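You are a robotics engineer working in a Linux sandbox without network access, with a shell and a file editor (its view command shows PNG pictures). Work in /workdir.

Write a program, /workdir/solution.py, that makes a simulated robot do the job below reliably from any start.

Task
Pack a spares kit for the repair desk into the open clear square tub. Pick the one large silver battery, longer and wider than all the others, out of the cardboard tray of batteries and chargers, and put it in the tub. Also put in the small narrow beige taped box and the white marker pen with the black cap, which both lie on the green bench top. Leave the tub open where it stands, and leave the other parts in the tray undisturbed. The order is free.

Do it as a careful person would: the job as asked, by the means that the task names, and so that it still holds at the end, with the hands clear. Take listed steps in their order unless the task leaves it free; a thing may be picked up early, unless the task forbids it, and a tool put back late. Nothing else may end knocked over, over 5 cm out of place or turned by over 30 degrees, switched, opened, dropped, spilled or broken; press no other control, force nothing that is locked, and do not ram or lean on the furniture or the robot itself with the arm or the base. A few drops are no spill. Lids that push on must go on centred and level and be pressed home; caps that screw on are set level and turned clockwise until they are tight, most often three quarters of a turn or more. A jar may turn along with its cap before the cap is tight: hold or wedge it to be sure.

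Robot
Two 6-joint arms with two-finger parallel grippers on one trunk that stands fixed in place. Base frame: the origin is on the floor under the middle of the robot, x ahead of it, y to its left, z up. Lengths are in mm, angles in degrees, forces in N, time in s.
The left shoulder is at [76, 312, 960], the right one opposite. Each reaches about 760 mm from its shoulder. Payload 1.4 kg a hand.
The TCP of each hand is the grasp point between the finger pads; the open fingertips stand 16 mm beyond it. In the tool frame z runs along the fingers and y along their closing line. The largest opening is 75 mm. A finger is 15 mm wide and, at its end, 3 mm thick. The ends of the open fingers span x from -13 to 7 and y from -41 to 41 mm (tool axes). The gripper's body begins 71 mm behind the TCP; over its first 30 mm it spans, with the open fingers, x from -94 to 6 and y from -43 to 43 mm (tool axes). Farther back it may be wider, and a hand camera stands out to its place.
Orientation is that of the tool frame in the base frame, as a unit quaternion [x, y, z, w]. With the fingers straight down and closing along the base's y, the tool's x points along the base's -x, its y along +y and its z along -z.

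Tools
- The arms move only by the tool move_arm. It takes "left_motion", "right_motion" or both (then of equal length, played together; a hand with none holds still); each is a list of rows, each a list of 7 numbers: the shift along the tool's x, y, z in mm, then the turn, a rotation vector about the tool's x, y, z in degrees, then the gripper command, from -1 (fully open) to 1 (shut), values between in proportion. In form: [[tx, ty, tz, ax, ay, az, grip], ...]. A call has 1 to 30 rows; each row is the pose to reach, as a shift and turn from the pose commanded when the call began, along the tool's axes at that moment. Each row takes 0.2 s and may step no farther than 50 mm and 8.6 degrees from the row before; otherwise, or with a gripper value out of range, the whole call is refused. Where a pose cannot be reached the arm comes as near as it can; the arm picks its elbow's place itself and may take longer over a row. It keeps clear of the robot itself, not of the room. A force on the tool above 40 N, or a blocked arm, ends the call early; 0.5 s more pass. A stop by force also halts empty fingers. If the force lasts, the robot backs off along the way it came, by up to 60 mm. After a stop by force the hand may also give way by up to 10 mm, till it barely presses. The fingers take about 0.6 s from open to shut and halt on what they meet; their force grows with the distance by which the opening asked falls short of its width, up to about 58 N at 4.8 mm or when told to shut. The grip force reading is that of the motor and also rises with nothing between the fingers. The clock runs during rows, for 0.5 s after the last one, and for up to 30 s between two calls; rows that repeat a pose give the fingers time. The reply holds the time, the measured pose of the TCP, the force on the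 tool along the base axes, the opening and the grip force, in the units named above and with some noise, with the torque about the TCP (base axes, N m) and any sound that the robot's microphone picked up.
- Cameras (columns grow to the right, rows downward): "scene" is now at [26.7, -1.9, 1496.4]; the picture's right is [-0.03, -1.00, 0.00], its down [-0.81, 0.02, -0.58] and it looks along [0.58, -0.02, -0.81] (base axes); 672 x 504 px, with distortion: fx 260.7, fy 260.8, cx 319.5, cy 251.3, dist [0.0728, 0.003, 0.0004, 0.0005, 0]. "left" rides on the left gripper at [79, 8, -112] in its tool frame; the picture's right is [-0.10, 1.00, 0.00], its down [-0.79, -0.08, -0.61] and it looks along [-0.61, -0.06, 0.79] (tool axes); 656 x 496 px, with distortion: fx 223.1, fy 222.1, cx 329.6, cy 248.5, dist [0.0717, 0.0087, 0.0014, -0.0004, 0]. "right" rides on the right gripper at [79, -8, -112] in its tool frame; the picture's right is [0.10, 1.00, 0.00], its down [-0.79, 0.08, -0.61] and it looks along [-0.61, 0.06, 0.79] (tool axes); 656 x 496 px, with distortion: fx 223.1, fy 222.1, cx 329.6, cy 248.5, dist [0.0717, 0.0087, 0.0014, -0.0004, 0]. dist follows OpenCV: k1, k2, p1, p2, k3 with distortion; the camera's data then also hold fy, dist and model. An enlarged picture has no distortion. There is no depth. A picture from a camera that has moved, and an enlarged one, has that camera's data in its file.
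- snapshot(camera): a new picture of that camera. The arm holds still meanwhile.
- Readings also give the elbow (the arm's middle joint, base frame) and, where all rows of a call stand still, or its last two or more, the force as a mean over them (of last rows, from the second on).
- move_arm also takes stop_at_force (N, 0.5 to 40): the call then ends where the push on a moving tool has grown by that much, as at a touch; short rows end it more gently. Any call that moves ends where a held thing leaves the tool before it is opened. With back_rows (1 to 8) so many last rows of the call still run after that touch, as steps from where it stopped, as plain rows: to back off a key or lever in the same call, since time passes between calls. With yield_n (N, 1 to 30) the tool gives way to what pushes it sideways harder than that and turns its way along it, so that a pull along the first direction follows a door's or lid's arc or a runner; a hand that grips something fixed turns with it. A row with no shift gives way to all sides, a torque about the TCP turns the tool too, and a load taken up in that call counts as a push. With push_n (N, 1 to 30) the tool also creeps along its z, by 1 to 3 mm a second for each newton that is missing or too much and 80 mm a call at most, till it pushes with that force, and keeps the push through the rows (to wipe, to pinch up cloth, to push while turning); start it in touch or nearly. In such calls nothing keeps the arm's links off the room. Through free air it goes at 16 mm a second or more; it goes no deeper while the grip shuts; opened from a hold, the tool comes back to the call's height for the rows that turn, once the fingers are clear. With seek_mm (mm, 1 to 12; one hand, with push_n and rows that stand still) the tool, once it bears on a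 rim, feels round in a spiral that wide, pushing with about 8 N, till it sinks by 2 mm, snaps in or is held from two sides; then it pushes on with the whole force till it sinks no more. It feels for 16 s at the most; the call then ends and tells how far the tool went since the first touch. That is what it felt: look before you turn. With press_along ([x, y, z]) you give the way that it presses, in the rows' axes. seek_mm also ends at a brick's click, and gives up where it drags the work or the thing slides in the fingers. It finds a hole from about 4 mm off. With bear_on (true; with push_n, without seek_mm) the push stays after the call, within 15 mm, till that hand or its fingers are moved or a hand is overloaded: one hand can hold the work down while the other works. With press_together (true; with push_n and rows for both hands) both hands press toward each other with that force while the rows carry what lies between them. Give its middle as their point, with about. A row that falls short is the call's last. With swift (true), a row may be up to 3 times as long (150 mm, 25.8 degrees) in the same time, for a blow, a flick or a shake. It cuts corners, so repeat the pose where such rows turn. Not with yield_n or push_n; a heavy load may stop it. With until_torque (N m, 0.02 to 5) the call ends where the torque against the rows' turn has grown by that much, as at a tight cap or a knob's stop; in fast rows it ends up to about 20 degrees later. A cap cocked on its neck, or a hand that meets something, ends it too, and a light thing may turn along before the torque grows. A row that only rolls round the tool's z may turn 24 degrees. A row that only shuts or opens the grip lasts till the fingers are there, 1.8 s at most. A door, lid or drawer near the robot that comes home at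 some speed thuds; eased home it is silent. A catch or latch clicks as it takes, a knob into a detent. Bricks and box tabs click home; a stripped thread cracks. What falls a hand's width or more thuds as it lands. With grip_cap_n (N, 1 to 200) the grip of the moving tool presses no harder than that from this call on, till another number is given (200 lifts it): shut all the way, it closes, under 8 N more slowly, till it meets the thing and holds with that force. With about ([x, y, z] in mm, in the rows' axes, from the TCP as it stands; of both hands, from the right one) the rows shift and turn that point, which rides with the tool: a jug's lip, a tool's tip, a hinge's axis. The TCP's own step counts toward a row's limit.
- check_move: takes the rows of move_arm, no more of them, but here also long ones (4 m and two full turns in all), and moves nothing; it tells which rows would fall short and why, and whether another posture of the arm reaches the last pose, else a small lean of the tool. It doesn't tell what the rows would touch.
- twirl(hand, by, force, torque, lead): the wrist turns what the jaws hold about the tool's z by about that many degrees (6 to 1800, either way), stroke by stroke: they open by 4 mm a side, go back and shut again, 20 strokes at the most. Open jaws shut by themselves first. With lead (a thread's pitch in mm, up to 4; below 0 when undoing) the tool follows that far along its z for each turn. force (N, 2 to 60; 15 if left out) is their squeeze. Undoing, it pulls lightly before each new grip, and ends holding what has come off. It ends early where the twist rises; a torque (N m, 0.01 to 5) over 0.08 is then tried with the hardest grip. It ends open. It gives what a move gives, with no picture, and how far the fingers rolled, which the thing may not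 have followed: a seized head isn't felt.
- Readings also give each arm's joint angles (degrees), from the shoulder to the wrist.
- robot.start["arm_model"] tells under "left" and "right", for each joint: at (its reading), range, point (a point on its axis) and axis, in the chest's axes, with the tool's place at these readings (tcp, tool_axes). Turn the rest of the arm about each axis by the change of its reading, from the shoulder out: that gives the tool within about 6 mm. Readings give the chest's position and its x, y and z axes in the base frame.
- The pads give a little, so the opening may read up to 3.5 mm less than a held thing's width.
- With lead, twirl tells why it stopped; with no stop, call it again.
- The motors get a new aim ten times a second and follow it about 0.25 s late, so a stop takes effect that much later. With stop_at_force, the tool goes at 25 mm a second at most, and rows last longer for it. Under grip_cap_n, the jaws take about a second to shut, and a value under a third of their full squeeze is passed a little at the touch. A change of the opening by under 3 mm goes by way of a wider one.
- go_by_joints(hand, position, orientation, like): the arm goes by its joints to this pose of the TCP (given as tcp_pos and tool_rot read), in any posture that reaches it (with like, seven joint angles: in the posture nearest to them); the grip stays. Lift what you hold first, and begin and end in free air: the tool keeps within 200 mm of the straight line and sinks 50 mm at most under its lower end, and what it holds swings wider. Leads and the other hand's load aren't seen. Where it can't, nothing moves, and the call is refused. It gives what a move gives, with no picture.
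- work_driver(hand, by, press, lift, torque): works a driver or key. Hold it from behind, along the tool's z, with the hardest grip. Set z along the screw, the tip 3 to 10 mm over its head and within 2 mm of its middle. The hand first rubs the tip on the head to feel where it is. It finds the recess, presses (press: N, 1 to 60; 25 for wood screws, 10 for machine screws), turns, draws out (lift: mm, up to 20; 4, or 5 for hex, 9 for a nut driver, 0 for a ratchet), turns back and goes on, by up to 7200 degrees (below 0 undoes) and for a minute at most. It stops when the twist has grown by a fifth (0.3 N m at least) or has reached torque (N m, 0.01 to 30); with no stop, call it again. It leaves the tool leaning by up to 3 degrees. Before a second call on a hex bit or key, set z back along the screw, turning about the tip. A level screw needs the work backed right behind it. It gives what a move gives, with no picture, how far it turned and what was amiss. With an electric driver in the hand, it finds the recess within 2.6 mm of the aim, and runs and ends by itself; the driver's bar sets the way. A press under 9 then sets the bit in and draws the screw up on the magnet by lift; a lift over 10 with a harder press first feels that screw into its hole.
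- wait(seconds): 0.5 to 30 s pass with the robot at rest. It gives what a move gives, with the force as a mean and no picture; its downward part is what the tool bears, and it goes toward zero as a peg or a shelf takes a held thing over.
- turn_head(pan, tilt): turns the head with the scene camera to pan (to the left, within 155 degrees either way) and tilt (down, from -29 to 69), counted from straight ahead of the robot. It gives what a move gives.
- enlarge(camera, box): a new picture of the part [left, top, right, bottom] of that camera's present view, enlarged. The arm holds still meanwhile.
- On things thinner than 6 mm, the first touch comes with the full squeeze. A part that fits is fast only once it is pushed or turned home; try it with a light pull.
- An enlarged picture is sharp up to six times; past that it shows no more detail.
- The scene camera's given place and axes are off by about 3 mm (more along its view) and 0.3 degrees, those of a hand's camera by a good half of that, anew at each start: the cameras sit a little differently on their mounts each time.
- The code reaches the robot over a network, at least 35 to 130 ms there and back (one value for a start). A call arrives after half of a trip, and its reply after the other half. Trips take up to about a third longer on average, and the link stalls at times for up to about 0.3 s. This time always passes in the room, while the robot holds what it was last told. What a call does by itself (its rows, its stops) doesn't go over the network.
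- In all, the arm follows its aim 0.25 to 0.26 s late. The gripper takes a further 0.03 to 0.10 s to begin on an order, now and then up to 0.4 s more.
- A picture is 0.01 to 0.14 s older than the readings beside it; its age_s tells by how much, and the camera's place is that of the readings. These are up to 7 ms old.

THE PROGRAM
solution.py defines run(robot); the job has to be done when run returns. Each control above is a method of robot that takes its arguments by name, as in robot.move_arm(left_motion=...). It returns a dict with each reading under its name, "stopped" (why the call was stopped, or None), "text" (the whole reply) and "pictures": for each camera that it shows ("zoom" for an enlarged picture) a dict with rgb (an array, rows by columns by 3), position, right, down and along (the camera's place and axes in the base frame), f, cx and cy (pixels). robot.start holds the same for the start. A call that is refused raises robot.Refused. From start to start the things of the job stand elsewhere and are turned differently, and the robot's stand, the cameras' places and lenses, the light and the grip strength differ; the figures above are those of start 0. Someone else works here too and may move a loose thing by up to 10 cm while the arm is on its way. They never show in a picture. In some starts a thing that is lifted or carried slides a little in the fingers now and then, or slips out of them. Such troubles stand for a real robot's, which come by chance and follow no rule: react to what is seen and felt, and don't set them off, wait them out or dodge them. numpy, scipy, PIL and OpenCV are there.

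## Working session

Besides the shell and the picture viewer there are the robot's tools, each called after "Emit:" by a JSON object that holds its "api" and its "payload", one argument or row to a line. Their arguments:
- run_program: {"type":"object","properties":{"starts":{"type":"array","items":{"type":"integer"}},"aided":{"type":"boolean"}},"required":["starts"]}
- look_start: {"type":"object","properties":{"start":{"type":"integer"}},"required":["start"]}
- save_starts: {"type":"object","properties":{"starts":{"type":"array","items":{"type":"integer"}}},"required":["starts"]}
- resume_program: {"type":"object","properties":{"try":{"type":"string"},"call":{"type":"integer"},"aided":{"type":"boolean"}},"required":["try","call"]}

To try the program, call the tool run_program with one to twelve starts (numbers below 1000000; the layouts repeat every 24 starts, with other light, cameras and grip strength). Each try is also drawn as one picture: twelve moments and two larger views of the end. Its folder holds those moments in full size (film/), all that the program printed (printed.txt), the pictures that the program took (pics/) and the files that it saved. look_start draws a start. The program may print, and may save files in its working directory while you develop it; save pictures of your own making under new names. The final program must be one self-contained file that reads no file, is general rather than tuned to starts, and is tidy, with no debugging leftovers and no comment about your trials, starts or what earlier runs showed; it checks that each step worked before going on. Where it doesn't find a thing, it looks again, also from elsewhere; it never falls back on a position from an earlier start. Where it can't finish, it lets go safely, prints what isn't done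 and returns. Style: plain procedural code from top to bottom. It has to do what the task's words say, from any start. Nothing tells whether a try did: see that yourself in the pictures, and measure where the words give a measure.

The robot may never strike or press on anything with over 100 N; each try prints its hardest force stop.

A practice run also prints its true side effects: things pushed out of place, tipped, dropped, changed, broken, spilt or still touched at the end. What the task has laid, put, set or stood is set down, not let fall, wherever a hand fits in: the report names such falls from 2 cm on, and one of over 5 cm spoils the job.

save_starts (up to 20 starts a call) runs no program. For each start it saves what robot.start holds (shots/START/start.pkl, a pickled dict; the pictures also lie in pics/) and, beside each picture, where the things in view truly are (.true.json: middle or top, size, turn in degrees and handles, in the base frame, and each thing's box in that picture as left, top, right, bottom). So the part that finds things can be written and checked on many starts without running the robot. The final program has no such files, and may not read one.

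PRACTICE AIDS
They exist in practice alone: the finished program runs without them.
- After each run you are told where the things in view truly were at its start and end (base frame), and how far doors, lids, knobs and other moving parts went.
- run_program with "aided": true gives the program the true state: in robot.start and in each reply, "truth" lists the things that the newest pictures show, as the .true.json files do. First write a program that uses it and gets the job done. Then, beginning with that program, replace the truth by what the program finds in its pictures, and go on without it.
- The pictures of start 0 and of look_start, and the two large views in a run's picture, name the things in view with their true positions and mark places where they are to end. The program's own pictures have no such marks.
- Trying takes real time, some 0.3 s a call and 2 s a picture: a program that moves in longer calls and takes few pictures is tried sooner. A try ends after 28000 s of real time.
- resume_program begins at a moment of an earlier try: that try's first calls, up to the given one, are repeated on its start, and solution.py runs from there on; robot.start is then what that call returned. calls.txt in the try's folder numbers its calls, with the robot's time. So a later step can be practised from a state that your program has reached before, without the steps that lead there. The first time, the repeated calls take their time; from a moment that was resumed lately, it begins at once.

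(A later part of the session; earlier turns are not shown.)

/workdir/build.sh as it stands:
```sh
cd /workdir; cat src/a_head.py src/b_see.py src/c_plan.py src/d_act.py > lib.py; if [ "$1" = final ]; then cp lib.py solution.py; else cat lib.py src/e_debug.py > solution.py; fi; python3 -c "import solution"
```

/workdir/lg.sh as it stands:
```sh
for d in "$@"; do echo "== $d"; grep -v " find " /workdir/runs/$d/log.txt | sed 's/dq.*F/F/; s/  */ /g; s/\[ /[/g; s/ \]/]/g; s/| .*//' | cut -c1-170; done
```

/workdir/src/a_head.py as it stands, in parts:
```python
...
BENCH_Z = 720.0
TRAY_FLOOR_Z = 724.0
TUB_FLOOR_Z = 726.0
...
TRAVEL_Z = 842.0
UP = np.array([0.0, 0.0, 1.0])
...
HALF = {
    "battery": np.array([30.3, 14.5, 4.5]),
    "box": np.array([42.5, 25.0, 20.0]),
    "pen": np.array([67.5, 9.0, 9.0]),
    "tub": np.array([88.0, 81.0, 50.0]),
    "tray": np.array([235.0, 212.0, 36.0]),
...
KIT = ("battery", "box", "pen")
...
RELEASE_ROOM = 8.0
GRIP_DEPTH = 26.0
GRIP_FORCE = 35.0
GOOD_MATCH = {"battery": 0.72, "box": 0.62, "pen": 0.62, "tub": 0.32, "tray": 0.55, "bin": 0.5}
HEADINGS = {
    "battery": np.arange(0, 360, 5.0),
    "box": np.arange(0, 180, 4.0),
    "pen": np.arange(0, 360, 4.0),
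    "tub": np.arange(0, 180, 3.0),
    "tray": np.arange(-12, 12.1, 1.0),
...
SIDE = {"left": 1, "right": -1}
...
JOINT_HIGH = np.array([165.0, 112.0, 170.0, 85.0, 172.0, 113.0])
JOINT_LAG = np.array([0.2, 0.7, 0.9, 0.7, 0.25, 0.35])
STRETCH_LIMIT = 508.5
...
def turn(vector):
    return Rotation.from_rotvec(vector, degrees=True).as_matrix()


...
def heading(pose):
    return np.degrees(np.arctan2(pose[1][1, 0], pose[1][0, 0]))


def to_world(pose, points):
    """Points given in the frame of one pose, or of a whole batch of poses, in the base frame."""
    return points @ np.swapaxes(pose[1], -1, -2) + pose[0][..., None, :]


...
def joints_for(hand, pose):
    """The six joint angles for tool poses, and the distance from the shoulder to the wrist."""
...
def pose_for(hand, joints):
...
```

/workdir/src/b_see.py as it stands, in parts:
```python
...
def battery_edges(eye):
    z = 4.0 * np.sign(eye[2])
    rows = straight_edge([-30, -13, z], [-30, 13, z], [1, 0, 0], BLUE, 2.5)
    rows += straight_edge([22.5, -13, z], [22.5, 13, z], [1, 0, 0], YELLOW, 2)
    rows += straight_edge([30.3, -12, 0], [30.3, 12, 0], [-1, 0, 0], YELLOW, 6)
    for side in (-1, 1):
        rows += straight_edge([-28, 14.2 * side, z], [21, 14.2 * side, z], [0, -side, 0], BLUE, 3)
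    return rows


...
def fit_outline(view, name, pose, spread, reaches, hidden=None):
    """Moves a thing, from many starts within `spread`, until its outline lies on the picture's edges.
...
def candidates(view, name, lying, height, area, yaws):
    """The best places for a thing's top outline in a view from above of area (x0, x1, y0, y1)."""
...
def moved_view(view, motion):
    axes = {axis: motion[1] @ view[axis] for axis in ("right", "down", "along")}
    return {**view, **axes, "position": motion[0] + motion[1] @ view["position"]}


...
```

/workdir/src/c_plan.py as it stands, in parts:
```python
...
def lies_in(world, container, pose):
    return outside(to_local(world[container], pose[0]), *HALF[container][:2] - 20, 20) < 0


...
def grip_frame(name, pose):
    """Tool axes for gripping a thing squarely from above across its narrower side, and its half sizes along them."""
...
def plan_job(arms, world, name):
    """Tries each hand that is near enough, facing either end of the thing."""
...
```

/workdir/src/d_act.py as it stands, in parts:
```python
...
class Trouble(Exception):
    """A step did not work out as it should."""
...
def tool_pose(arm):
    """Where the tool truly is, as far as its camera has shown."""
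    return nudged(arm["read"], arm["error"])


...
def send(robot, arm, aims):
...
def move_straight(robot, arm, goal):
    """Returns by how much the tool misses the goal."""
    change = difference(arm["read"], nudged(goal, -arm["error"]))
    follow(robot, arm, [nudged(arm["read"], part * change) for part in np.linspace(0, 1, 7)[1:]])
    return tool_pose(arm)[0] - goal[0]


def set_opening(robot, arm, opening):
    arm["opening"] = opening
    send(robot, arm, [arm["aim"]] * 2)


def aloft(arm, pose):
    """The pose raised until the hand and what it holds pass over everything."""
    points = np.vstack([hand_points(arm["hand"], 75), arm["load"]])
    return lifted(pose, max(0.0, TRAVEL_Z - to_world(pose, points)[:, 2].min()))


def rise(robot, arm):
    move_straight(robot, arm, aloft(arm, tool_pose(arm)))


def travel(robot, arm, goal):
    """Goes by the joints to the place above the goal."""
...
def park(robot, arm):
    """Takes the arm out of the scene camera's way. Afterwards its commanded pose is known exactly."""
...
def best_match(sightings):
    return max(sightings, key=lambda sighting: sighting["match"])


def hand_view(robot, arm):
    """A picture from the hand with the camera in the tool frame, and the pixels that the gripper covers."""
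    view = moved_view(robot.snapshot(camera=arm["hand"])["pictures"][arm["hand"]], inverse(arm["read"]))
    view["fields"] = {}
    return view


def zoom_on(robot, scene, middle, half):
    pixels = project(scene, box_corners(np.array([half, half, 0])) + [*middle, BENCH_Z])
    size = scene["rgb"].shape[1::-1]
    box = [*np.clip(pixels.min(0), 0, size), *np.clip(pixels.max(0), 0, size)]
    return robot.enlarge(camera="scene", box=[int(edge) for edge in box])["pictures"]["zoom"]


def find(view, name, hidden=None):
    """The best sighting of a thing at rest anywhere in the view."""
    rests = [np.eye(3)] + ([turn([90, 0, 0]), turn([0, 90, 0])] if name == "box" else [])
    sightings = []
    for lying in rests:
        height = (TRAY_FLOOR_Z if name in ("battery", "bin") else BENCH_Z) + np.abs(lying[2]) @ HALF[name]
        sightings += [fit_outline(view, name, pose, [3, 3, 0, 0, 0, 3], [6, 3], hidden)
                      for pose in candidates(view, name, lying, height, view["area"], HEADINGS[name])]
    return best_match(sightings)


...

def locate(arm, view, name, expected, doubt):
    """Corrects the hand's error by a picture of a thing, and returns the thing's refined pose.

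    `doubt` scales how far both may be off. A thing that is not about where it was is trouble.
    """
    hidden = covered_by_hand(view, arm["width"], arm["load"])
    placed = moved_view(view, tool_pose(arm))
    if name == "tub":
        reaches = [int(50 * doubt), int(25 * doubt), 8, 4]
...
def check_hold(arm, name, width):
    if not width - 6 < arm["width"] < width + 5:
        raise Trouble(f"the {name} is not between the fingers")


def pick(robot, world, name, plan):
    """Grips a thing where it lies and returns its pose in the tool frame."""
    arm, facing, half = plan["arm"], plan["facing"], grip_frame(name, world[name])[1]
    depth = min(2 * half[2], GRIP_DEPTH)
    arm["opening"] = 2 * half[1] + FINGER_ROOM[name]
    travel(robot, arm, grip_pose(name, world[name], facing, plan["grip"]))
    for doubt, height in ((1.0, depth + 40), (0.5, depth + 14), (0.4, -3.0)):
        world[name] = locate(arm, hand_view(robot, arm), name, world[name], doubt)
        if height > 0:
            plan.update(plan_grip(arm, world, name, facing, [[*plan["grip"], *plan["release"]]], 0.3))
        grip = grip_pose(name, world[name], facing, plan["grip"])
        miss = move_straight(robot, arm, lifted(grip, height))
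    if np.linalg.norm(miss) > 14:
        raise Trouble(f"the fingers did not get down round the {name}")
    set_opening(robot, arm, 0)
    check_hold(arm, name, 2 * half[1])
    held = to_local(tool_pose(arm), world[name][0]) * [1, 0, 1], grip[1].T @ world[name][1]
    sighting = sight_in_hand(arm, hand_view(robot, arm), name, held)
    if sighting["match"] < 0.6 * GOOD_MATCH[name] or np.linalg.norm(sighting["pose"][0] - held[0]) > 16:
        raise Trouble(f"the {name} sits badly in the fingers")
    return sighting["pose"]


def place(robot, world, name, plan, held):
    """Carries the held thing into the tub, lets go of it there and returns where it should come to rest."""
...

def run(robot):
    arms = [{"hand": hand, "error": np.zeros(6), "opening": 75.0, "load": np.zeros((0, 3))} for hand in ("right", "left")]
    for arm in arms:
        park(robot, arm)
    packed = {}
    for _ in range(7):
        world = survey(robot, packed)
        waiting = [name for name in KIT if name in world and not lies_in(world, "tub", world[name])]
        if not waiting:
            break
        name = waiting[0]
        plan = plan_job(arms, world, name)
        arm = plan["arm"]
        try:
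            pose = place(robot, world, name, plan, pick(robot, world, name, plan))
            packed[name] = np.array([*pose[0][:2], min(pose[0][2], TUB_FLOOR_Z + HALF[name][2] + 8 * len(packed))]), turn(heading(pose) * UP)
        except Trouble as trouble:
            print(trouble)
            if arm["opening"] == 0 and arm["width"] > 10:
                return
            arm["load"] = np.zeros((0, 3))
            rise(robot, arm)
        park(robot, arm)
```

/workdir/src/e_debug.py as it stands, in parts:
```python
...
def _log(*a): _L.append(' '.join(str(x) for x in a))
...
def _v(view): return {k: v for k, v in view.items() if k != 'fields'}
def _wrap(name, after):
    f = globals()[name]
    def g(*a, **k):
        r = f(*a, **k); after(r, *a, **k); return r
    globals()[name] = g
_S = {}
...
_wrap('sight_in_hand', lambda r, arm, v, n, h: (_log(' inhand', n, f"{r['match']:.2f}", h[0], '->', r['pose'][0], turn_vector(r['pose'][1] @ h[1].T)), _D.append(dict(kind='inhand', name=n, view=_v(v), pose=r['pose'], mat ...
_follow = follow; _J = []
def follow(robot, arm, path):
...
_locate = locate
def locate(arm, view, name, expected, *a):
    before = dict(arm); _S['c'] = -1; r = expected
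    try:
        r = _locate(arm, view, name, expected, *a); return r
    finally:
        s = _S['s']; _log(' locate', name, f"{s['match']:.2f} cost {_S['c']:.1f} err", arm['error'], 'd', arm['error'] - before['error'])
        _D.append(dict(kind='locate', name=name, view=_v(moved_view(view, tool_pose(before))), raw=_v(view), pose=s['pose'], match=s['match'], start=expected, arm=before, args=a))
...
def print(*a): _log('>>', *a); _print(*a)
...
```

```bash
cd /workdir; cp -r src src_010; python3 - <<'E'
import re
def sub(f,a,b):
    s=open(f).read(); assert a in s,(f,a); open(f,'w').write(s.replace(a,b))
sub('src/a_head.py','[30.3, 14.5, 4.5]','[31.2, 14.5, 4.5]')
sub('src/a_head.py','JOINT_LAG = np.array([0.2, 0.7, 0.9, 0.7, 0.25, 0.35])','JOINT_LAG = np.array([0.25, 0.85, 0.5, 0.3, 0.4, 0.35])\nBEARING_DOWN = np.array([0.0, 1.0, 0.5, 0.0, 0.0, 0.0])')
sub('src/a_head.py','GRIP_FORCE = 35.0\n','GRIP_FORCE = 35.0\nWORST_PLAN = 160.0\nTRIES = 5\n')
sub('src/b_see.py','''[-30, -13, z], [-30, 13, z]''','''[-31, -13, z], [-31, 13, z]''')
sub('src/b_see.py','''[22.5, -13, z], [22.5, 13, z]''','''[25, -13, z], [25, 13, z]''')
sub('src/b_see.py','''[30.3, -12, 0], [30.3, 12, 0]''','''[31.3, -12, z], [31.3, 12, z]''')
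sub('src/b_see.py','''[-28, 14.2 * side, z], [21, 14.2 * side, z]''','''[-29, 14.3 * side, z], [23, 14.3 * side, z]''')
s=open('src/d_act.py').read()
s=s.replace('''def aloft(arm, pose):''','''def bear_down(robot, arm):
    """Lowers the shoulder and elbow a little, so that the fingertips rest on what is under them with a few newtons."""
    joints = joints_for(arm["hand"], arm["aim"])[0]
    send(robot, arm, [pose_for(arm["hand"], joints + part * BEARING_DOWN) for part in (0.15, 0.4, 0.65, 0.85, 1, 1)])


def aloft(arm, pose):''')
s=s.replace('''"""A picture from the hand with the camera in the tool frame, and the pixels that the gripper covers."""''','''"""A picture from the hand, with the camera's place given in the tool frame."""''')
a=s.index('def find('); b=s.index('def locate(')
s=s[:a]+'''def find(view, name, middle, half, hidden=None):
    """The best sighting of a thing that lies flat within `half` of `middle`."""
    rests = [np.eye(3)] + ([turn([90, 0, 0]), turn([0, 90, 0])] if name == "box" else [])
    area = middle[0] - half, middle[0] + half, middle[1] - half, middle[1] + half
    sightings = []
    for lying in rests:
        height = (TRAY_FLOOR_Z if name in ("battery", "bin") else BENCH_Z) + np.abs(lying[2]) @ HALF[name]
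        sightings += [fit_outline(view, name, pose, [3, 3, 0, 0, 0, 3], [6, 3], hidden)
                      for pose in candidates(view, name, lying, height, area, HEADINGS[name])]
    return best_match(sightings)


def survey(robot, names):
    """Poses of those of the named things that the scene camera finds."""
    world = {}
    for pan, tilt, half in ((8, 57, 290), (-10, 48, 380), (28, 66, 340)):
        robot.turn_head(pan=pan, tilt=tilt)
        scene = robot.snapshot(camera="scene")["pictures"]["scene"]
        for middle, there in (((550, 370), ("tray", "bin", "battery")), ((560, -90), ("tub", "box", "pen", "battery"))):
            view = zoom_on(robot, scene, middle, half)
            for name in there:
                if name not in world:
                    sighting = find(view, name, middle, half + 40)
                    if sighting["match"] > GOOD_MATCH[name]:
                        world[name] = sighting["pose"]
        if all(name in world for name in names):
            break
    return world


'''+s[b:]
s=s.replace('(0.4, -3.0)','(0.4, 0.0)')
s=s.replace('''    set_opening(robot, arm, 0)
''','''    if depth < GRIP_DEPTH:
        bear_down(robot, arm)
    set_opening(robot, arm, 0)
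''')
a=s.index('def run(')
s=s[:a]+'''def pack(robot, world, name, plan):
    """Takes a thing to the tub and returns its pose at the release. What cannot be delivered is put back."""
    arm = plan["arm"]
    held = pick(robot, world, name, plan)
    source = tool_pose(arm)
    for _ in range(3):
        try:
            return place(robot, world, name, plan, held)
        except Trouble as trouble:
            print(trouble)
        check_hold(arm, name, 2 * grip_frame(name, world[name])[1][1])
        rise(robot, arm)
        travel(robot, arm, (np.array([430.0, 230.0 * SIDE[arm["hand"]], BENCH_Z]), tool_pose(arm)[1]))
        world["tub"] = survey(robot, ["tub"]).get("tub", world["tub"])
    travel(robot, arm, source)
    move_straight(robot, arm, source)
    raise Trouble(f"the {name} is put back")


def run(robot):
    arms = [{"hand": hand, "error": np.zeros(6), "opening": 75.0, "load": np.zeros((0, 3))} for hand in ("right", "left")]
    for arm in arms:
        park(robot, arm)
    packed, tries = {}, dict.fromkeys(KIT, 0)
    while True:
        world = survey(robot, [name for name in HALF if name not in packed])
        for name, pose in packed.items():
            if name not in world or lies_in(world, "tub", world[name]):
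                world[name] = world["tub"][0] + pose[0], pose[1]
        waiting = [name for name in KIT if name in world and not lies_in(world, "tub", world[name]) and tries[name] < TRIES]
        if not waiting:
            break
        name = min(waiting, key=lambda name: tries[name] // 3)
        tries[name] += 1
        plan = plan_job(arms, world, name)
        if plan is None or plan["cost"] > WORST_PLAN:
            print(f"no hand can safely take the {name} to the tub")
            tries[name] += 2
            continue
        arm = plan["arm"]
        try:
            pose = pack(robot, world, name, plan)
            rest = np.array([*pose[0][:2], min(pose[0][2], TUB_FLOOR_Z + HALF[name][2] + 8 * len(packed))])
            packed[name] = rest - world["tub"][0], turn(heading(pose) * UP)
        except Trouble as trouble:
            print(trouble)
            if arm["opening"] == 0:
                set_opening(robot, arm, arm["width"] + RELEASE_ROOM + 2)
            arm["load"] = np.zeros((0, 3))
            rise(robot, arm)
        park(robot, arm)
'''
open('src/d_act.py','w').write(s)
s=open('src/e_debug.py').read()
s=s.replace("_follow = follow;","""_wrap('bear_down', lambda r, ro, arm: _log(f'  #{ro.n} bear', tool_pose(arm)[0], 'F', ro.last[arm['hand'] + '_force']))
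def _extra(r, ro, arm, goal, *a):
    if arm['opening'] == 0 and len(arm['load']) and 0 < TRAVEL_Z - 5 - to_world(goal, arm['load'])[:, 2].min() and 'tub' in _S:
        v = hand_view(ro, arm); _D.append(dict(kind='extra', name='tub', view=_v(moved_view(v, tool_pose(arm))), raw=_v(v), pose=_S['tub'], match=0, start=_S['tub'], arm=dict(arm)))
_wrap('move_straight', _extra)
_follow = follow;""")
s=s.replace("r = _locate(arm, view, name, expected, *a); return r","r = _S[name] = _locate(arm, view, name, expected, *a); return r")
open('src/e_debug.py','w').write(s)
E
sh build.sh
```

```text
(no output)
```

Emit:
{"api": "run_program", "payload": {
  "starts": [8,17,2,3,4,5],
  "aided": true
}}

```text
start 8: the program ran to its end; ended at 378 s after 175 calls; force stops 0; side effects: none; picture: runs/011_start8/film.png
truly, at the start (base frame, mm): large battery middle [620.0, 356.0, 731.0], turned -92.0 degrees; clear kit tub middle [654.0, -54.0, 770.0], turned 96.0 degrees; narrow taped box middle [484.0, -268.0, 740.0], turned 140.0 degrees; marker pen middle [465.0, -29.0, 729.0], turned -141.0 degrees; kit leaflet middle [407.0, 478.0, 753.0], its own corners [[436.0, 520.0, 752.0], [383.0, 524.0, 752.0], [377.0, 436.0, 752.0], [431.0, 433.0, 753.0]], 100% lying open; folded leaflet middle [407.0, 469.0, 752.0], turned -178.0 degrees; folded leaflet middle [408.0, 467.0, 749.0], turned 179.0 degrees; folded leaflet middle [408.0, 472.0, 740.0], turned 177.0 degrees; fitting guide middle [437.0, 468.0, 756.0], its own corners [[491.0, 519.0, 734.0], [377.0, 517.0, 759.0], [379.0, 417.0, 764.0], [494.0, 419.0, 739.0]], 100% lying open; folded leaflet middle [408.0, 470.0, 732.0], turned 179.0 degrees; folded leaflet middle [408.0, 469.0, 728.0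], turned 178.0 degrees; small battery middle [410.0, 336.0, 750.0], turned 140.0 degrees; small battery middle [421.0, 351.0, 743.0], turned 77.0 degrees; small battery middle [455.0, 340.0, 744.0], turned 0.0 degrees; usb charger middle [490.0, 429.0, 758.0], turned -150.0 degrees; small battery middle [417.0, 349.0, 735.0], turned 108.0 degrees
truly, at the end (base frame, mm): large battery middle [658.0, -63.0, 728.0], turned -170.0 degrees; clear kit tub middle [654.0, -54.0, 770.0], turned 96.0 degrees; narrow taped box middle [650.0, -57.0, 753.0], turned -171.0 degrees; marker pen middle [655.0, -53.0, 782.0], turned -125.0 degrees; fitting guide middle [437.0, 468.0, 755.0], its own corners [[492.0, 519.0, 735.0], [377.0, 516.0, 755.0], [380.0, 416.0, 764.0], [494.0, 419.0, 739.0]], 100% lying open; usb charger middle [490.0, 429.0, 758.0], turned -150.0 degrees; small battery middle [409.0, 336.0, 750.0], turned 141.0 degrees; small battery middle [421.0, 351.0, 743.0], turned 77.0 degrees; usb charger middle [480.0, 419.0, 737.0], turned -63.0 degrees; usb charger middle [492.0, 427.0, 749.0], turned -155.0 degrees; usb charger middle [504.0, 468.0, 742.0], turned -177.0 degrees; small battery middle [417.0, 349.0, 735.0], turned 108.0 degrees; small battery middle [455.0, 340.0, 744.0], turned 1.0 degrees; usb charger middle [511.0, 515.0, 729.0], turned -164.0 degrees; usb charger middle [524.0, 498.0, 740.0], turned -169.0 degrees; usb charger middle [492.0, 393.0, 743.0], turned -151.0 degrees
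truly, parts that move: ring-marked carton tongue turns from 18 (shut) to 108 (open) degrees: 100 at the start, 100 to 100 on the way, 100 at the end; ring-marked carton lid turns from 0 (shut) to 150 (open) degrees: 88 at the start, 88 to 88 on the way, 88 at the end; dot-marked carton bottom plain-side flap turns from 0 (shut) to 120 (open) degrees: 89.9 at the start, 89.9 to 89.9 on the way, 89.9 at the end; dot-marked carton bottom tongue turns from 18 (shut) to 108 (open) degrees: 108 at the start, 108 to 108 on the way, 108 at the end; dot-marked carton bottom lid turns from 0 (shut) to 150 (open) degrees: 90 at the start, 90 to 90 on the way, 90 at the end; dot-marked carton bottom seam-side flap turns from 0 (shut) to 120 (open) degrees: 90 at the start, 90 to 90 on the way, 90 at the end; ring-marked carton plain-side flap turns from 0 (shut) to 120 (open) degrees: 92 at the start, 92 to 92 on the way, 92 at the end; ring-marked carton seam-side flap turns from 0 (shut) to 120 (open) degrees: 92 at the start, 92 to 92 on the way, 92 at the end
stopped in row 17 (left hand): the held thing left the tool; the commanded pose is now the measured one
the battery is not between the fingers
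the box has moved

start 17: the program ran to its end; ended at 269 s after 133 calls; force stops 0; side effects: none; picture: runs/011_start17/film.png
truly, at the start (base frame, mm): large battery middle [620.0, 355.0, 731.0], turned -92.0 degrees; clear kit tub middle [686.0, -16.0, 770.0], turned -102.0 degrees; narrow taped box middle [522.0, -159.0, 740.0], turned 72.0 degrees; marker pen middle [460.0, 44.0, 729.0], turned 156.0 degrees; kit leaflet middle [407.0, 478.0, 753.0], its own corners [[437.0, 520.0, 752.0], [383.0, 524.0, 752.0], [377.0, 436.0, 752.0], [431.0, 432.0, 753.0]], 100% lying open; folded leaflet middle [407.0, 469.0, 752.0], turned -178.0 degrees; folded leaflet middle [408.0, 467.0, 749.0], turned 179.0 degrees; folded leaflet middle [408.0, 472.0, 740.0], turned 177.0 degrees; fitting guide middle [437.0, 468.0, 756.0], its own corners [[491.0, 518.0, 734.0], [378.0, 517.0, 759.0], [380.0, 417.0, 764.0], [495.0, 419.0, 739.0]], 100% lying open; folded leaflet middle [409.0, 470.0, 732.0], turned 179.0 degrees; folded leaflet middle [408.0, 469.0, 728.0], turned 178.0 degrees; small battery middle [410.0, 336.0, 750.0], turned 140.0 degrees; small battery middle [421.0, 350.0, 743.0], turned 77.0 degrees; small battery middle [455.0, 340.0, 744.0], turned 0.0 degrees; usb charger middle [491.0, 429.0, 758.0], turned -150.0 degrees; small battery middle [417.0, 349.0, 735.0], turned 108.0 degrees
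truly, at the end (base frame, mm): large battery middle [699.0, -8.0, 728.0], turned -22.0 degrees; clear kit tub middle [686.0, -16.0, 770.0], turned -101.0 degrees; narrow taped box middle [691.0, -5.0, 753.0], turned -3.0 degrees; marker pen middle [682.0, -41.0, 761.0], turned -173.0 degrees; fitting guide middle [437.0, 468.0, 755.0], its own corners [[492.0, 518.0, 735.0], [377.0, 516.0, 756.0], [380.0, 416.0, 764.0], [495.0, 419.0, 739.0]], 100% lying open; usb charger middle [491.0, 429.0, 758.0], turned -150.0 degrees; small battery middle [410.0, 336.0, 750.0], turned 140.0 degrees; small battery middle [421.0, 350.0, 743.0], turned 77.0 degrees; usb charger middle [480.0, 419.0, 737.0], turned -63.0 degrees; usb charger middle [492.0, 427.0, 749.0], turned -155.0 degrees; usb charger middle [504.0, 468.0, 742.0], turned -177.0 degrees; small battery middle [417.0, 349.0, 735.0], turned 108.0 degrees; small battery middle [455.0, 340.0, 744.0], turned 0.0 degrees; usb charger middle [511.0, 515.0, 729.0], turned -164.0 degrees; usb charger middle [524.0, 497.0, 740.0], turned -170.0 degrees; usb charger middle [493.0, 393.0, 743.0], turned -150.0 degrees
truly, parts that move: ring-marked carton tongue turns from 18 (shut) to 108 (open) degrees: 100 at the start, 100 to 100 on the way, 100 at the end; dot-marked carton bottom plain-side flap turns from 0 (shut) to 120 (open) degrees: 89.9 at the start, 89.9 to 89.9 on the way, 89.9 at the end; dot-marked carton bottom tongue turns from 18 (shut) to 108 (open) degrees: 108 at the start, 108 to 108 on the way, 108 at the end; ring-marked carton lid turns from 0 (shut) to 150 (open) degrees: 88 at the start, 88 to 88 on the way, 88 at the end; dot-marked carton bottom lid turns from 0 (shut) to 150 (open) degrees: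 90 at the start, 90 to 90 on the way, 90 at the end; dot-marked carton bottom seam-side flap turns from 0 (shut) to 120 (open) degrees: 90 at the start, 90 to 90 on the way, 90 at the end; ring-marked carton seam-side flap turns from 0 (shut) to 120 (open) degrees: 92 at the start, 92 to 92 on the way, 92 at the end; ring-marked carton plain-side flap turns from 0 (shut) to 120 (open) degrees: 92 at the start, 92 to 92 on the way, 92 at the end

start 2: the program ran to its end; ended at 331 s after 152 calls; force stops 0; side effects: none; picture: runs/011_start2/film.png
truly, at the start (base frame, mm): large battery middle [620.0, 355.0, 731.0], turned -92.0 degrees; clear kit tub middle [675.0, -8.0, 770.0], turned -16.0 degrees; narrow taped box middle [380.0, -182.0, 740.0], turned 116.0 degrees; marker pen middle [477.0, -35.0, 729.0], turned 160.0 degrees; kit leaflet middle [407.0, 478.0, 753.0], its own corners [[437.0, 520.0, 752.0], [383.0, 524.0, 752.0], [377.0, 436.0, 752.0], [431.0, 432.0, 753.0]], 100% lying open; folded leaflet middle [407.0, 469.0, 752.0], turned -178.0 degrees; folded leaflet middle [408.0, 467.0, 749.0], turned 179.0 degrees; folded leaflet middle [408.0, 472.0, 740.0], turned 177.0 degrees; fitting guide middle [437.0, 468.0, 756.0], its own corners [[491.0, 518.0, 734.0], [378.0, 517.0, 759.0], [380.0, 417.0, 764.0], [495.0, 419.0, 739.0]], 100% lying open; folded leaflet middle [409.0, 470.0, 732.0], turned 179.0 degrees; folded leaflet middle [408.0, 469.0, 728.0], turned 178.0 degrees; small battery middle [410.0, 336.0, 750.0], turned 140.0 degrees; small battery middle [421.0, 350.0, 743.0], turned 77.0 degrees; small battery middle [455.0, 340.0, 744.0], turned 0.0 degrees; small battery middle [417.0, 349.0, 735.0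], turned 108.0 degrees; usb charger middle [491.0, 429.0, 758.0], turned -150.0 degrees
truly, at the end (base frame, mm): large battery middle [693.0, -12.0, 728.0], turned -26.0 degrees; clear kit tub middle [675.0, -8.0, 770.0], turned -16.0 degrees; narrow taped box middle [692.0, -7.0, 753.0], turned 161.0 degrees; marker pen middle [675.0, 2.0, 781.0], turned -157.0 degrees; fitting guide middle [437.0, 468.0, 755.0], its own corners [[492.0, 518.0, 735.0], [377.0, 516.0, 757.0], [380.0, 416.0, 764.0], [495.0, 419.0, 739.0]], 100% lying open; usb charger middle [491.0, 429.0, 758.0], turned -150.0 degrees; small battery middle [410.0, 336.0, 750.0], turned 140.0 degrees; small battery middle [421.0, 350.0, 743.0], turned 77.0 degrees; usb charger middle [480.0, 419.0, 737.0], turned -63.0 degrees; usb charger middle [492.0, 427.0, 749.0], turned -155.0 degrees; small battery middle [455.0, 340.0, 744.0], turned 0.0 degrees; small battery middle [417.0, 349.0, 735.0], turned 108.0 degrees; usb charger middle [504.0, 468.0, 742.0], turned -177.0 degrees; usb charger middle [511.0, 515.0, 729.0], turned -164.0 degrees; usb charger middle [524.0, 497.0, 740.0], turned -170.0 degrees; usb charger middle [493.0, 393.0, 743.0], turned -150.0 degrees
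truly, parts that move: ring-marked carton tongue turns from 18 (shut) to 108 (open) degrees: 100 at the start, 100 to 100 on the way, 100 at the end; dot-marked carton bottom plain-side flap turns from 0 (shut) to 120 (open) degrees: 89.9 at the start, 89.9 to 89.9 on the way, 89.9 at the end; ring-marked carton lid turns from 0 (shut) to 150 (open) degrees: 88 at the start, 88 to 88 on the way, 88 at the end; dot-marked carton bottom tongue turns from 18 (shut) to 108 (open) degrees: 108 at the start, 108 to 108 on the way, 108 at the end; dot-marked carton bottom lid turns from 0 (shut) to 150 (open) degrees: 90 at the start, 90 to 90 on the way, 90 at the end; dot-marked carton bottom seam-side flap turns from 0 (shut) to 120 (open) degrees: 90 at the start, 90 to 90 on the way, 90 at the end; ring-marked carton seam-side flap turns from 0 (shut) to 120 (open) degrees: 92 at the start, 92 to 92 on the way, 92 at the end; ring-marked carton plain-side flap turns from 0 (shut) to 120 (open) degrees: 92 at the start, 92 to 92 on the way, 92 at the end
the left hand's camera does not show the tub where it was

start 3: the program ran to its end; ended at 280 s after 134 calls; force stops 0; side effects: none; picture: runs/011_start3/film.png
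truly, at the start (base frame, mm): large battery middle [620.0, 355.0, 731.0], turned -92.0 degrees; clear kit tub middle [660.0, 4.0, 770.0], turned -3.0 degrees; narrow taped box middle [534.0, -161.0, 740.0], turned -8.0 degrees; marker pen middle [399.0, -22.0, 729.0], turned -178.0 degrees; kit leaflet middle [407.0, 478.0, 753.0], its own corners [[437.0, 520.0, 752.0], [383.0, 524.0, 752.0], [377.0, 436.0, 752.0], [431.0, 432.0, 753.0]], 100% lying open; folded leaflet middle [407.0, 469.0, 752.0], turned -178.0 degrees; folded leaflet middle [408.0, 467.0, 749.0], turned 179.0 degrees; folded leaflet middle [407.0, 471.0, 743.0], turned -177.0 degrees; folded leaflet middle [408.0, 472.0, 740.0], turned 177.0 degrees; folded leaflet middle [407.0, 471.0, 738.0], turned 176.0 degrees; fitting guide middle [437.0, 468.0, 756.0], its own corners [[491.0, 518.0, 734.0], [378.0, 517.0, 759.0], [380.0, 417.0, 764.0], [495.0, 419.0, 739.0]], 100% lying open; folded leaflet middle [409.0, 470.0, 732.0], turned 179.0 degrees; folded leaflet middle [407.0, 471.0, 729.0], turned -178.0 degrees; folded leaflet middle [408.0, 469.0, 728.0], turned 178.0 degrees; folded leaflet middle [407.0, 468.0, 726.0], turned 180.0 degrees; small battery middle [410.0, 336.0, 750.0], turned 140.0 degrees
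truly, at the end (base frame, mm): large battery middle [665.0, -3.0, 728.0], turned 177.0 degrees; clear kit tub middle [660.0, 4.0, 770.0], turned -3.0 degrees; narrow taped box middle [671.0, 1.0, 753.0], turned -4.0 degrees; marker pen middle [652.0, 4.0, 782.0], turned -146.0 degrees; fitting guide middle [437.0, 468.0, 755.0], its own corners [[492.0, 518.0, 735.0], [377.0, 516.0, 757.0], [380.0, 416.0, 764.0], [495.0, 419.0, 739.0]], 100% lying open; usb charger middle [491.0, 429.0, 758.0], turned -150.0 degrees; usb charger middle [480.0, 419.0, 737.0], turned -63.0 degrees; small battery middle [410.0, 336.0, 750.0], turned 140.0 degrees; small battery middle [421.0, 350.0, 743.0], turned 77.0 degrees; usb charger middle [492.0, 427.0, 749.0], turned -155.0 degrees; usb charger middle [504.0, 468.0, 742.0], turned -177.0 degrees; small battery middle [417.0, 349.0, 735.0], turned 108.0 degrees; small battery middle [455.0, 340.0, 744.0], turned 0.0 degrees; usb charger middle [511.0, 515.0, 729.0], turned -164.0 degrees; usb charger middle [524.0, 497.0, 740.0], turned -170.0 degrees; usb charger middle [493.0, 393.0, 743.0], turned -150.0 degrees
truly, parts that move: ring-marked carton tongue turns from 18 (shut) to 108 (open) degrees: 100 at the start, 100 to 100 on the way, 100 at the end; dot-marked carton bottom plain-side flap turns from 0 (shut) to 120 (open) degrees: 89.9 at the start, 89.9 to 89.9 on the way, 89.9 at the end; ring-marked carton lid turns from 0 (shut) to 150 (open) degrees: 88 at the start, 88 to 88 on the way, 88 at the end; dot-marked carton bottom tongue turns from 18 (shut) to 108 (open) degrees: 108 at the start, 108 to 108 on the way, 108 at the end; dot-marked carton bottom lid turns from 0 (shut) to 150 (open) degrees: 90 at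 the start, 90 to 90 on the way, 90 at the end; ring-marked carton seam-side flap turns from 0 (shut) to 120 (open) degrees: 92 at the start, 92 to 92 on the way, 92 at the end; dot-marked carton bottom seam-side flap turns from 0 (shut) to 120 (open) degrees: 90 at the start, 90 to 90 on the way, 90 at the end; ring-marked carton plain-side flap turns from 0 (shut) to 120 (open) degrees: 92 at the start, 92 to 92 on the way, 92 at the end

start 4: the program ran to its end; ended at 269 s after 133 calls; force stops 0; side effects: none; picture: runs/011_start4/film.png
truly, at the start (base frame, mm): large battery middle [570.0, 355.0, 731.0], turned -92.0 degrees; clear kit tub middle [560.0, -24.0, 770.0], turned 6.0 degrees; narrow taped box middle [468.0, -260.0, 740.0], turned -37.0 degrees; marker pen middle [346.0, 23.0, 729.0], turned 95.0 degrees; kit leaflet middle [357.0, 478.0, 753.0], its own corners [[387.0, 520.0, 752.0], [333.0, 524.0, 752.0], [327.0, 436.0, 752.0], [381.0, 432.0, 753.0]], 100% lying open; folded leaflet middle [357.0, 469.0, 752.0], turned -178.0 degrees; folded leaflet middle [358.0, 467.0, 749.0], turned 179.0 degrees; folded leaflet middle [357.0, 472.0, 743.0], turned -177.0 degrees; fitting guide middle [387.0, 468.0, 756.0], its own corners [[441.0, 518.0, 734.0], [328.0, 517.0, 759.0], [330.0, 417.0, 764.0], [445.0, 419.0, 739.0]], 100% lying open; folded leaflet middle [358.0, 472.0, 740.0], turned 177.0 degrees; folded leaflet middle [357.0, 471.0, 738.0], turned 176.0 degrees; folded leaflet middle [358.0, 473.0, 734.0], turned -180.0 degrees; folded leaflet middle [359.0, 470.0, 732.0], turned 179.0 degrees; folded leaflet middle [357.0, 471.0, 729.0], turned -178.0 degrees; folded leaflet middle [358.0, 469.0, 728.0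], turned 178.0 degrees; folded leaflet middle [357.0, 468.0, 726.0], turned 180.0 degrees
truly, at the end (base frame, mm): large battery middle [563.0, -18.0, 728.0], turned -81.0 degrees; clear kit tub middle [560.0, -24.0, 770.0], turned 6.0 degrees; narrow taped box middle [552.0, -20.0, 753.0], turned 6.0 degrees; marker pen middle [562.0, -30.0, 781.0], turned 48.0 degrees; fitting guide middle [387.0, 468.0, 755.0], its own corners [[442.0, 518.0, 735.0], [327.0, 516.0, 757.0], [330.0, 416.0, 764.0], [445.0, 419.0, 739.0]], 100% lying open; usb charger middle [441.0, 429.0, 758.0], turned -150.0 degrees; usb charger middle [442.0, 427.0, 749.0], turned -155.0 degrees; usb charger middle [430.0, 419.0, 737.0], turned -63.0 degrees; usb charger middle [454.0, 468.0, 742.0], turned -177.0 degrees; small battery middle [360.0, 336.0, 750.0], turned 140.0 degrees; small battery middle [371.0, 350.0, 743.0], turned 77.0 degrees; usb charger middle [461.0, 515.0, 729.0], turned -164.0 degrees; small battery middle [405.0, 340.0, 744.0], turned 1.0 degrees; usb charger middle [474.0, 497.0, 740.0], turned -170.0 degrees; small battery middle [367.0, 349.0, 735.0], turned 108.0 degrees; usb charger middle [442.0, 393.0, 743.0], turned -150.0 degrees
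truly, parts that move: dot-marked carton bottom plain-side flap turns from 0 (shut) to 120 (open) degrees: 89.9 at the start, 89.9 to 89.9 on the way, 89.9 at the end; ring-marked carton tongue turns from 18 (shut) to 108 (open) degrees: 100 at the start, 100 to 100 on the way, 100 at the end; ring-marked carton seam-side flap turns from 0 (shut) to 120 (open) degrees: 92 at the start, 92 to 92 on the way, 92 at the end; ring-marked carton lid turns from 0 (shut) to 150 (open) degrees: 88 at the start, 88 to 88 on the way, 88 at the end; dot-marked carton bottom tongue turns from 18 (shut) to 108 (open) degrees: 108 at the start, 108 to 108 on the way, 108 at the end

start 5: the program ran to its end; ended at 269 s after 133 calls; force stops 0; side effects: none; picture: runs/011_start5/film.png
truly, at the start (base frame, mm): large battery middle [620.0, 355.0, 731.0], turned -92.0 degrees; clear kit tub middle [579.0, -4.0, 770.0], turned -4.0 degrees; narrow taped box middle [562.0, -259.0, 740.0], turned -125.0 degrees; marker pen middle [418.0, -46.0, 729.0], turned 48.0 degrees; kit leaflet middle [407.0, 478.0, 753.0], its own corners [[437.0, 520.0, 752.0], [383.0, 524.0, 752.0], [377.0, 436.0, 752.0], [431.0, 432.0, 753.0]], 100% lying open; folded leaflet middle [407.0, 469.0, 752.0], turned -178.0 degrees; folded leaflet middle [408.0, 467.0, 749.0], turned 179.0 degrees; folded leaflet middle [408.0, 472.0, 740.0], turned 177.0 degrees; fitting guide middle [437.0, 468.0, 756.0], its own corners [[491.0, 518.0, 734.0], [378.0, 517.0, 759.0], [380.0, 417.0, 764.0], [495.0, 419.0, 739.0]], 100% lying open; folded leaflet middle [409.0, 470.0, 732.0], turned 179.0 degrees; folded leaflet middle [408.0, 469.0, 728.0], turned 178.0 degrees; small battery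 middle [410.0, 336.0, 750.0], turned 140.0 degrees; small battery middle [421.0, 350.0, 743.0], turned 77.0 degrees; small battery middle [455.0, 340.0, 744.0], turned 0.0 degrees; small battery middle [417.0, 349.0, 735.0], turned 108.0 degrees; usb charger middle [491.0, 429.0, 758.0], turned -150.0 degrees
truly, at the end (base frame, mm): large battery middle [602.0, -3.0, 728.0], turned -102.0 degrees; clear kit tub middle [579.0, -4.0, 770.0], turned -4.0 degrees; narrow taped box middle [571.0, -2.0, 751.0], turned -180.0 degrees; marker pen middle [579.0, 0.0, 781.0], turned 38.0 degrees; fitting guide middle [437.0, 468.0, 755.0], its own corners [[492.0, 518.0, 735.0], [377.0, 516.0, 757.0], [380.0, 416.0, 764.0], [495.0, 419.0, 739.0]], 100% lying open; usb charger middle [491.0, 429.0, 758.0], turned -150.0 degrees; small battery middle [410.0, 336.0, 750.0], turned 140.0 degrees; small battery middle [421.0, 350.0, 743.0], turned 77.0 degrees; usb charger middle [480.0, 419.0, 737.0], turned -63.0 degrees; usb charger middle [492.0, 427.0, 749.0], turned -155.0 degrees; small battery middle [455.0, 340.0, 744.0], turned 1.0 degrees; small battery middle [417.0, 349.0, 735.0], turned 108.0 degrees; usb charger middle [504.0, 468.0, 742.0], turned -177.0 degrees; usb charger middle [511.0, 515.0, 729.0], turned -164.0 degrees; usb charger middle [524.0, 497.0, 740.0], turned -170.0 degrees; usb charger middle [493.0, 393.0, 743.0], turned -150.0 degrees
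truly, parts that move: dot-marked carton bottom plain-side flap turns from 0 (shut) to 120 (open) degrees: 89.9 at the start, 89.9 to 89.9 on the way, 89.9 at the end; ring-marked carton tongue turns from 18 (shut) to 108 (open) degrees: 100 at the start, 100 to 100 on the way, 100 at the end; ring-marked carton seam-side flap turns from 0 (shut) to 120 (open) degrees: 92 at the start, 92 to 92 on the way, 92 at the end
```

```bash
cd /workdir; sh lg.sh 011_start8 | head -64; sh lg.sh 011_start2 | sed -n 14,34p
```

```text
== 011_start8
 truth 1 large battery [620. 356. 731. -92. 3.]
 truth 1 clear kit tub [654. -54. 770. 96. 0.]
 truth 1 narrow taped box [484. -268. 740. 140. 0.]
 truth 1 marker pen [465. -29. 729. -141. 0.]
PLAN battery left -1 4 [-10.4 4.4 -9.8] [10.6 -19.8 -16.5 21.1 42.9 -36.7]
 locate battery 0.89 cost 0.7 err [-1.1 1.2 -3.1 1.1 0.5 2.4] d [-1.1 1.2 -3.1 1.1 0.5 2.4]
 #12 mv [619.5 363.8 792.5] miss [-2.9 0.7 -4.7] F [1.0, -0.5, 1.8] w 44.7
 locate battery 0.91 cost 1.3 err [-1.7 -2.8 -2.6 0.7 0.6 2.3] d [-0.6 -4.1 0.6 -0.3 0. -0.1]
 #15 mv [619.7 365.9 766.7] miss [-2.5 -0.4 -2.1] F [-4.8, -0.7, 1.9] w 44.7
 locate battery 0.91 cost 0.2 err [-2. -3.6 -2.6 0.8 0.6 2.3] d [-0.4 -0.7 -0.1 0.1 0. 0.]
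 #18 mv [619.9 366.7 744.] miss [-1.7 0.1 -1.4] F [-0.1, -0.1, 0.7] w 44.7
 #19 bear [617.6 366.9 740.4] F [2.4, -0.4, 4.6]
 truth 20 large battery [617. 356. 731. -92. 3.]
 #20 open 0 -> 28.7 30.1 tool [615.2 367.1 739.]
 inhand battery 0.92 [7.6 0. 10.3] -> [9.4 1.9 9.8] [-0.1 0.6 0.9]
 !! 22 move_arm stopped in row 17 (left hand): the held thing left the tool; the commanded pose is now the measured one 
 truth 22 large battery [609. 353. 731. -86. 3.]
>> stopped in row 17 (left hand): the held thing left the tool; the commanded pose is now the measured one
>> the battery is not between the fingers
 #23 open 10.0 -> 9.9 0.1 tool [602.1 365. 866.9]
 #25 mv [602.1 365. 866.9] miss [-0.4 -0.2 -2.6] F [1.7, 0.1, 0.2] w 9.9
PLAN battery left 1 -6 [-8.3 21.9 6.1] [14.8 -10. -18.1 24.6 44.8 -33.]
 locate battery 0.87 cost 1.3 err [1.7 0. 0.3 3.7 -0.5 3.] d [3.8 3.6 2.9 2.9 -1.1 0.7]
 #38 mv [606.6 370.6 791.4] miss [1.3 1.3 0.9] F [-6.7, -0.1, 2.3] w 44.9
 locate battery 0.86 cost 0.3 err [1.9 -1.2 -0.9 3.6 -0.5 3.1] d [0.2 -1.2 -1.2 -0.1 -0. 0.1]
 #41 mv [606.6 370.9 765.9] miss [-1.2 0.2 1.] F [-2.7, -0.9, 0.2] w 44.9
 locate battery 0.86 cost 0.0 err [1.8 -1.5 -1.1 3.6 -0.5 3.1] d [-0.2 -0.3 -0.2 -0. 0. -0.]
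 #44 mv [606.6 371.1 743.] miss [-1.3 -0.6 -0.1] F [-6.3, -0.7, 2.1] w 44.9
 #45 bear [605.4 370.9 741.4] F [-4.6, -1.9, 5.0]
 truth 46 large battery [604. 353. 731. -86. 3.]
 #46 open 0 -> 28.4 30.4 tool [603. 370.7 740.6]
 inhand battery 0.73 [6.6 -0. 10.5] -> [2.3 0.8 7.6] [0.7 -10.8 0.1]
 truth 48 large battery [589. 352. 851. -86. 3.]
 #49 mv [603. 370.7 862.9] miss [-15.2 -2.8 -1.1] F [1.3, -0.2, -0.8] w 28.4
 truth 50 large battery [507. -9. 884. -159. 2.]
 inhand battery 0.63 [2.3 0.8 7.6] -> [3. 1.6 9.] [0.2 4.6 0.3]
 locate tub 0.66 cost 0.8 err [0.4 -4.7 3.6 2.3 -2.4 1.9] d [-1.4 -3.2 4.7 -1.3 -1.9 -1.2]
 replan [17. -7.3 -14.3 25.2 45.7 -34.2]
 truth 53 large battery [643. -66. 853. -168. 30.]
 inhand battery 0.79 [3. 1.6 9.] -> [4.9 1.9 10.9] [0.7 5.5 -0.3]
 locate tub 0.53 cost 2.1 err [-0.1 -9.3 1.8 1.2 -1.5 2.7] d [-0.5 -4.5 -1.8 -1.1 1. 0.8]
 replan [15.6 -8.4 -20.2 24.2 44.7 -32.6]
 truth 56 large battery [648. -61. 796. -169. 29.]
 #57 mv [662.2 -59.4 820.5] miss [-2.5 3.4 -5.8] F [-6.5, 2.2, 0.6] w 28.1
 truth 59 large battery [649. -62. 764. -169. 30.]
 #60 mv [662.2 -59.4 785.5] miss [-3.1 -0.6 -3.5] F [-6.5, 3.6, 1.5] w 28.1
 truth 62 large battery [654. -64. 745. -169. 31.]
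 #63 mv [662.2 -59.4 760.5] miss [3.8 -0.1 2.3] F [3.4, -1.8, 1.5] w 28.1
 truth 65 large battery [655. -65. 728. -171. 0.]
 #65 open 37.0 -> 37.1 0.1 tool [666.2 -60.6 763.4]
 #67 mv [666.2 -60.6 871.5] miss [-4.5 1.8 -2.4] F [-0.3, 0.9, -2.1] w 37.1
PLAN box right 1 -14 [-2.7 32.2 -0.6] [-1.1 -3.6 -16.7 6.1 38.6 1.3]
 locate box 0.78 cost 0.9 err [-1.2 -5. -3.8 -0.6 1.8 -1.6] d [-1.2 -5. -3.8 -0.6 1.8 -1.6]
 truth 79 narrow taped box [522. -228. 740. 139. 0.]
 #80 mv [481.9 -268.7 817.3] miss [-2.2 -1.7 -5.8] F [-0.2, 0.1, 2.2] w 75.1
 locate box 0.87 cost 86.8 err [-1.2 -5. -3.8 -0.6 1.8 -1.6] d [0. 0. 0. 0. 0. 0.]
>> the box has moved
 #83 mv [479.6 -270.4 858.9] miss [0.7 -1.7 -3.] F [-0.4, 0.5, -1.4] w 75.1
PLAN box right 1 -15 [-1.6 32.6 -0.6] [-1.1 -3.1 -17. 5.9 37.3 1.]
 locate box 0.87 cost 0.1 err [-0.2 -6.4 -5.3 -1.4 1. -1.7] d [1. -1.4 -1.5 -0.8 -0.8 -0.1]
 #95 mv [520.2 -229.3 817.3] miss [-1.3 -0.5 -1.7] F [0.5, 1.5, 2.1] w 75.1
 locate box 0.82 cost 1.0 err [-1.2 -4.2 -2.9 -0.9 1.8 -1.3] d [-1. 2.1 2.4 0.5 0.8 0.4]
 #98 mv [520.2 -229.7 791.1] miss [-1.8 1.5 -1.8] F [-0.6, -0.1, 1.3] w 75.1
 truth 20 large battery [617. 356. 731. -92. 3.]
 #20 open 0 -> 28.8 31.2 tool [615.8 371.1 741.7]
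 inhand battery 0.84 [6.7 0. 12.5] -> [6.9 -1.3 12.4] [-1.1 0.2 0.4]
 truth 22 large battery [605. 355. 853. -92. 3.]
 #23 mv [615.8 371.1 864.9] miss [-9.6 -2.5 1.6] F [-1.7, -0.3, -1.7] w 28.5
 truth 24 large battery [587. 47. 877. -26. 18.]
 inhand battery 0.78 [6.9 -1.3 12.4] -> [7.7 -1.7 12.3] [-0.2 1.7 0.1]
 locate tub 0.47 cost 0.9 err [-3.5 10. -6.1 1.3 2.7 2.7] d [0.1 7.9 -1.7 0.2 0.6 -0.6]
 replan [16. 5.1 -22.2 -23.2 52.7 9.7]
 truth 27 large battery [697. 2. 862. -22. 43.]
 inhand battery 0.76 [7.7 -1.7 12.3] -> [7.2 -1.6 12.3] [-0.2 0.5 0.2]
 locate tub 0.35 cost 2.0 err [-1.8 12.5 -10.7 1.7 2.3 2.2] d [1.7 2.5 -4.6 0.3 -0.5 -0.5]
 replan [15.4 2.3 -22. -20.6 53. 6.6]
 truth 30 large battery [701. -9. 809. -20. 43.]
 #31 mv [683. -0.4 821.5] miss [-1. -1.7 -7.1] F [-0.9, 1.7, 0.0] w 28.5
 truth 33 large battery [700. -7. 779. -20. 43.]
 #34 mv [683. -0.4 786.5] miss [-1.1 3. -3.6] F [-0.1, -0.4, 1.4] w 28.5
 truth 36 large battery [702. -9. 761. -19. 43.]
 #37 mv [683. -0.4 761.5] miss [-0.7 -2.3 2.8] F [-2.1, 1.8, 2.0] w 28.5
 truth 39 large battery [692. -12. 728. -26. 0.]
 #39 open 37.0 -> 36.6 0.1 tool [681.5 -2.7 759.5]
```

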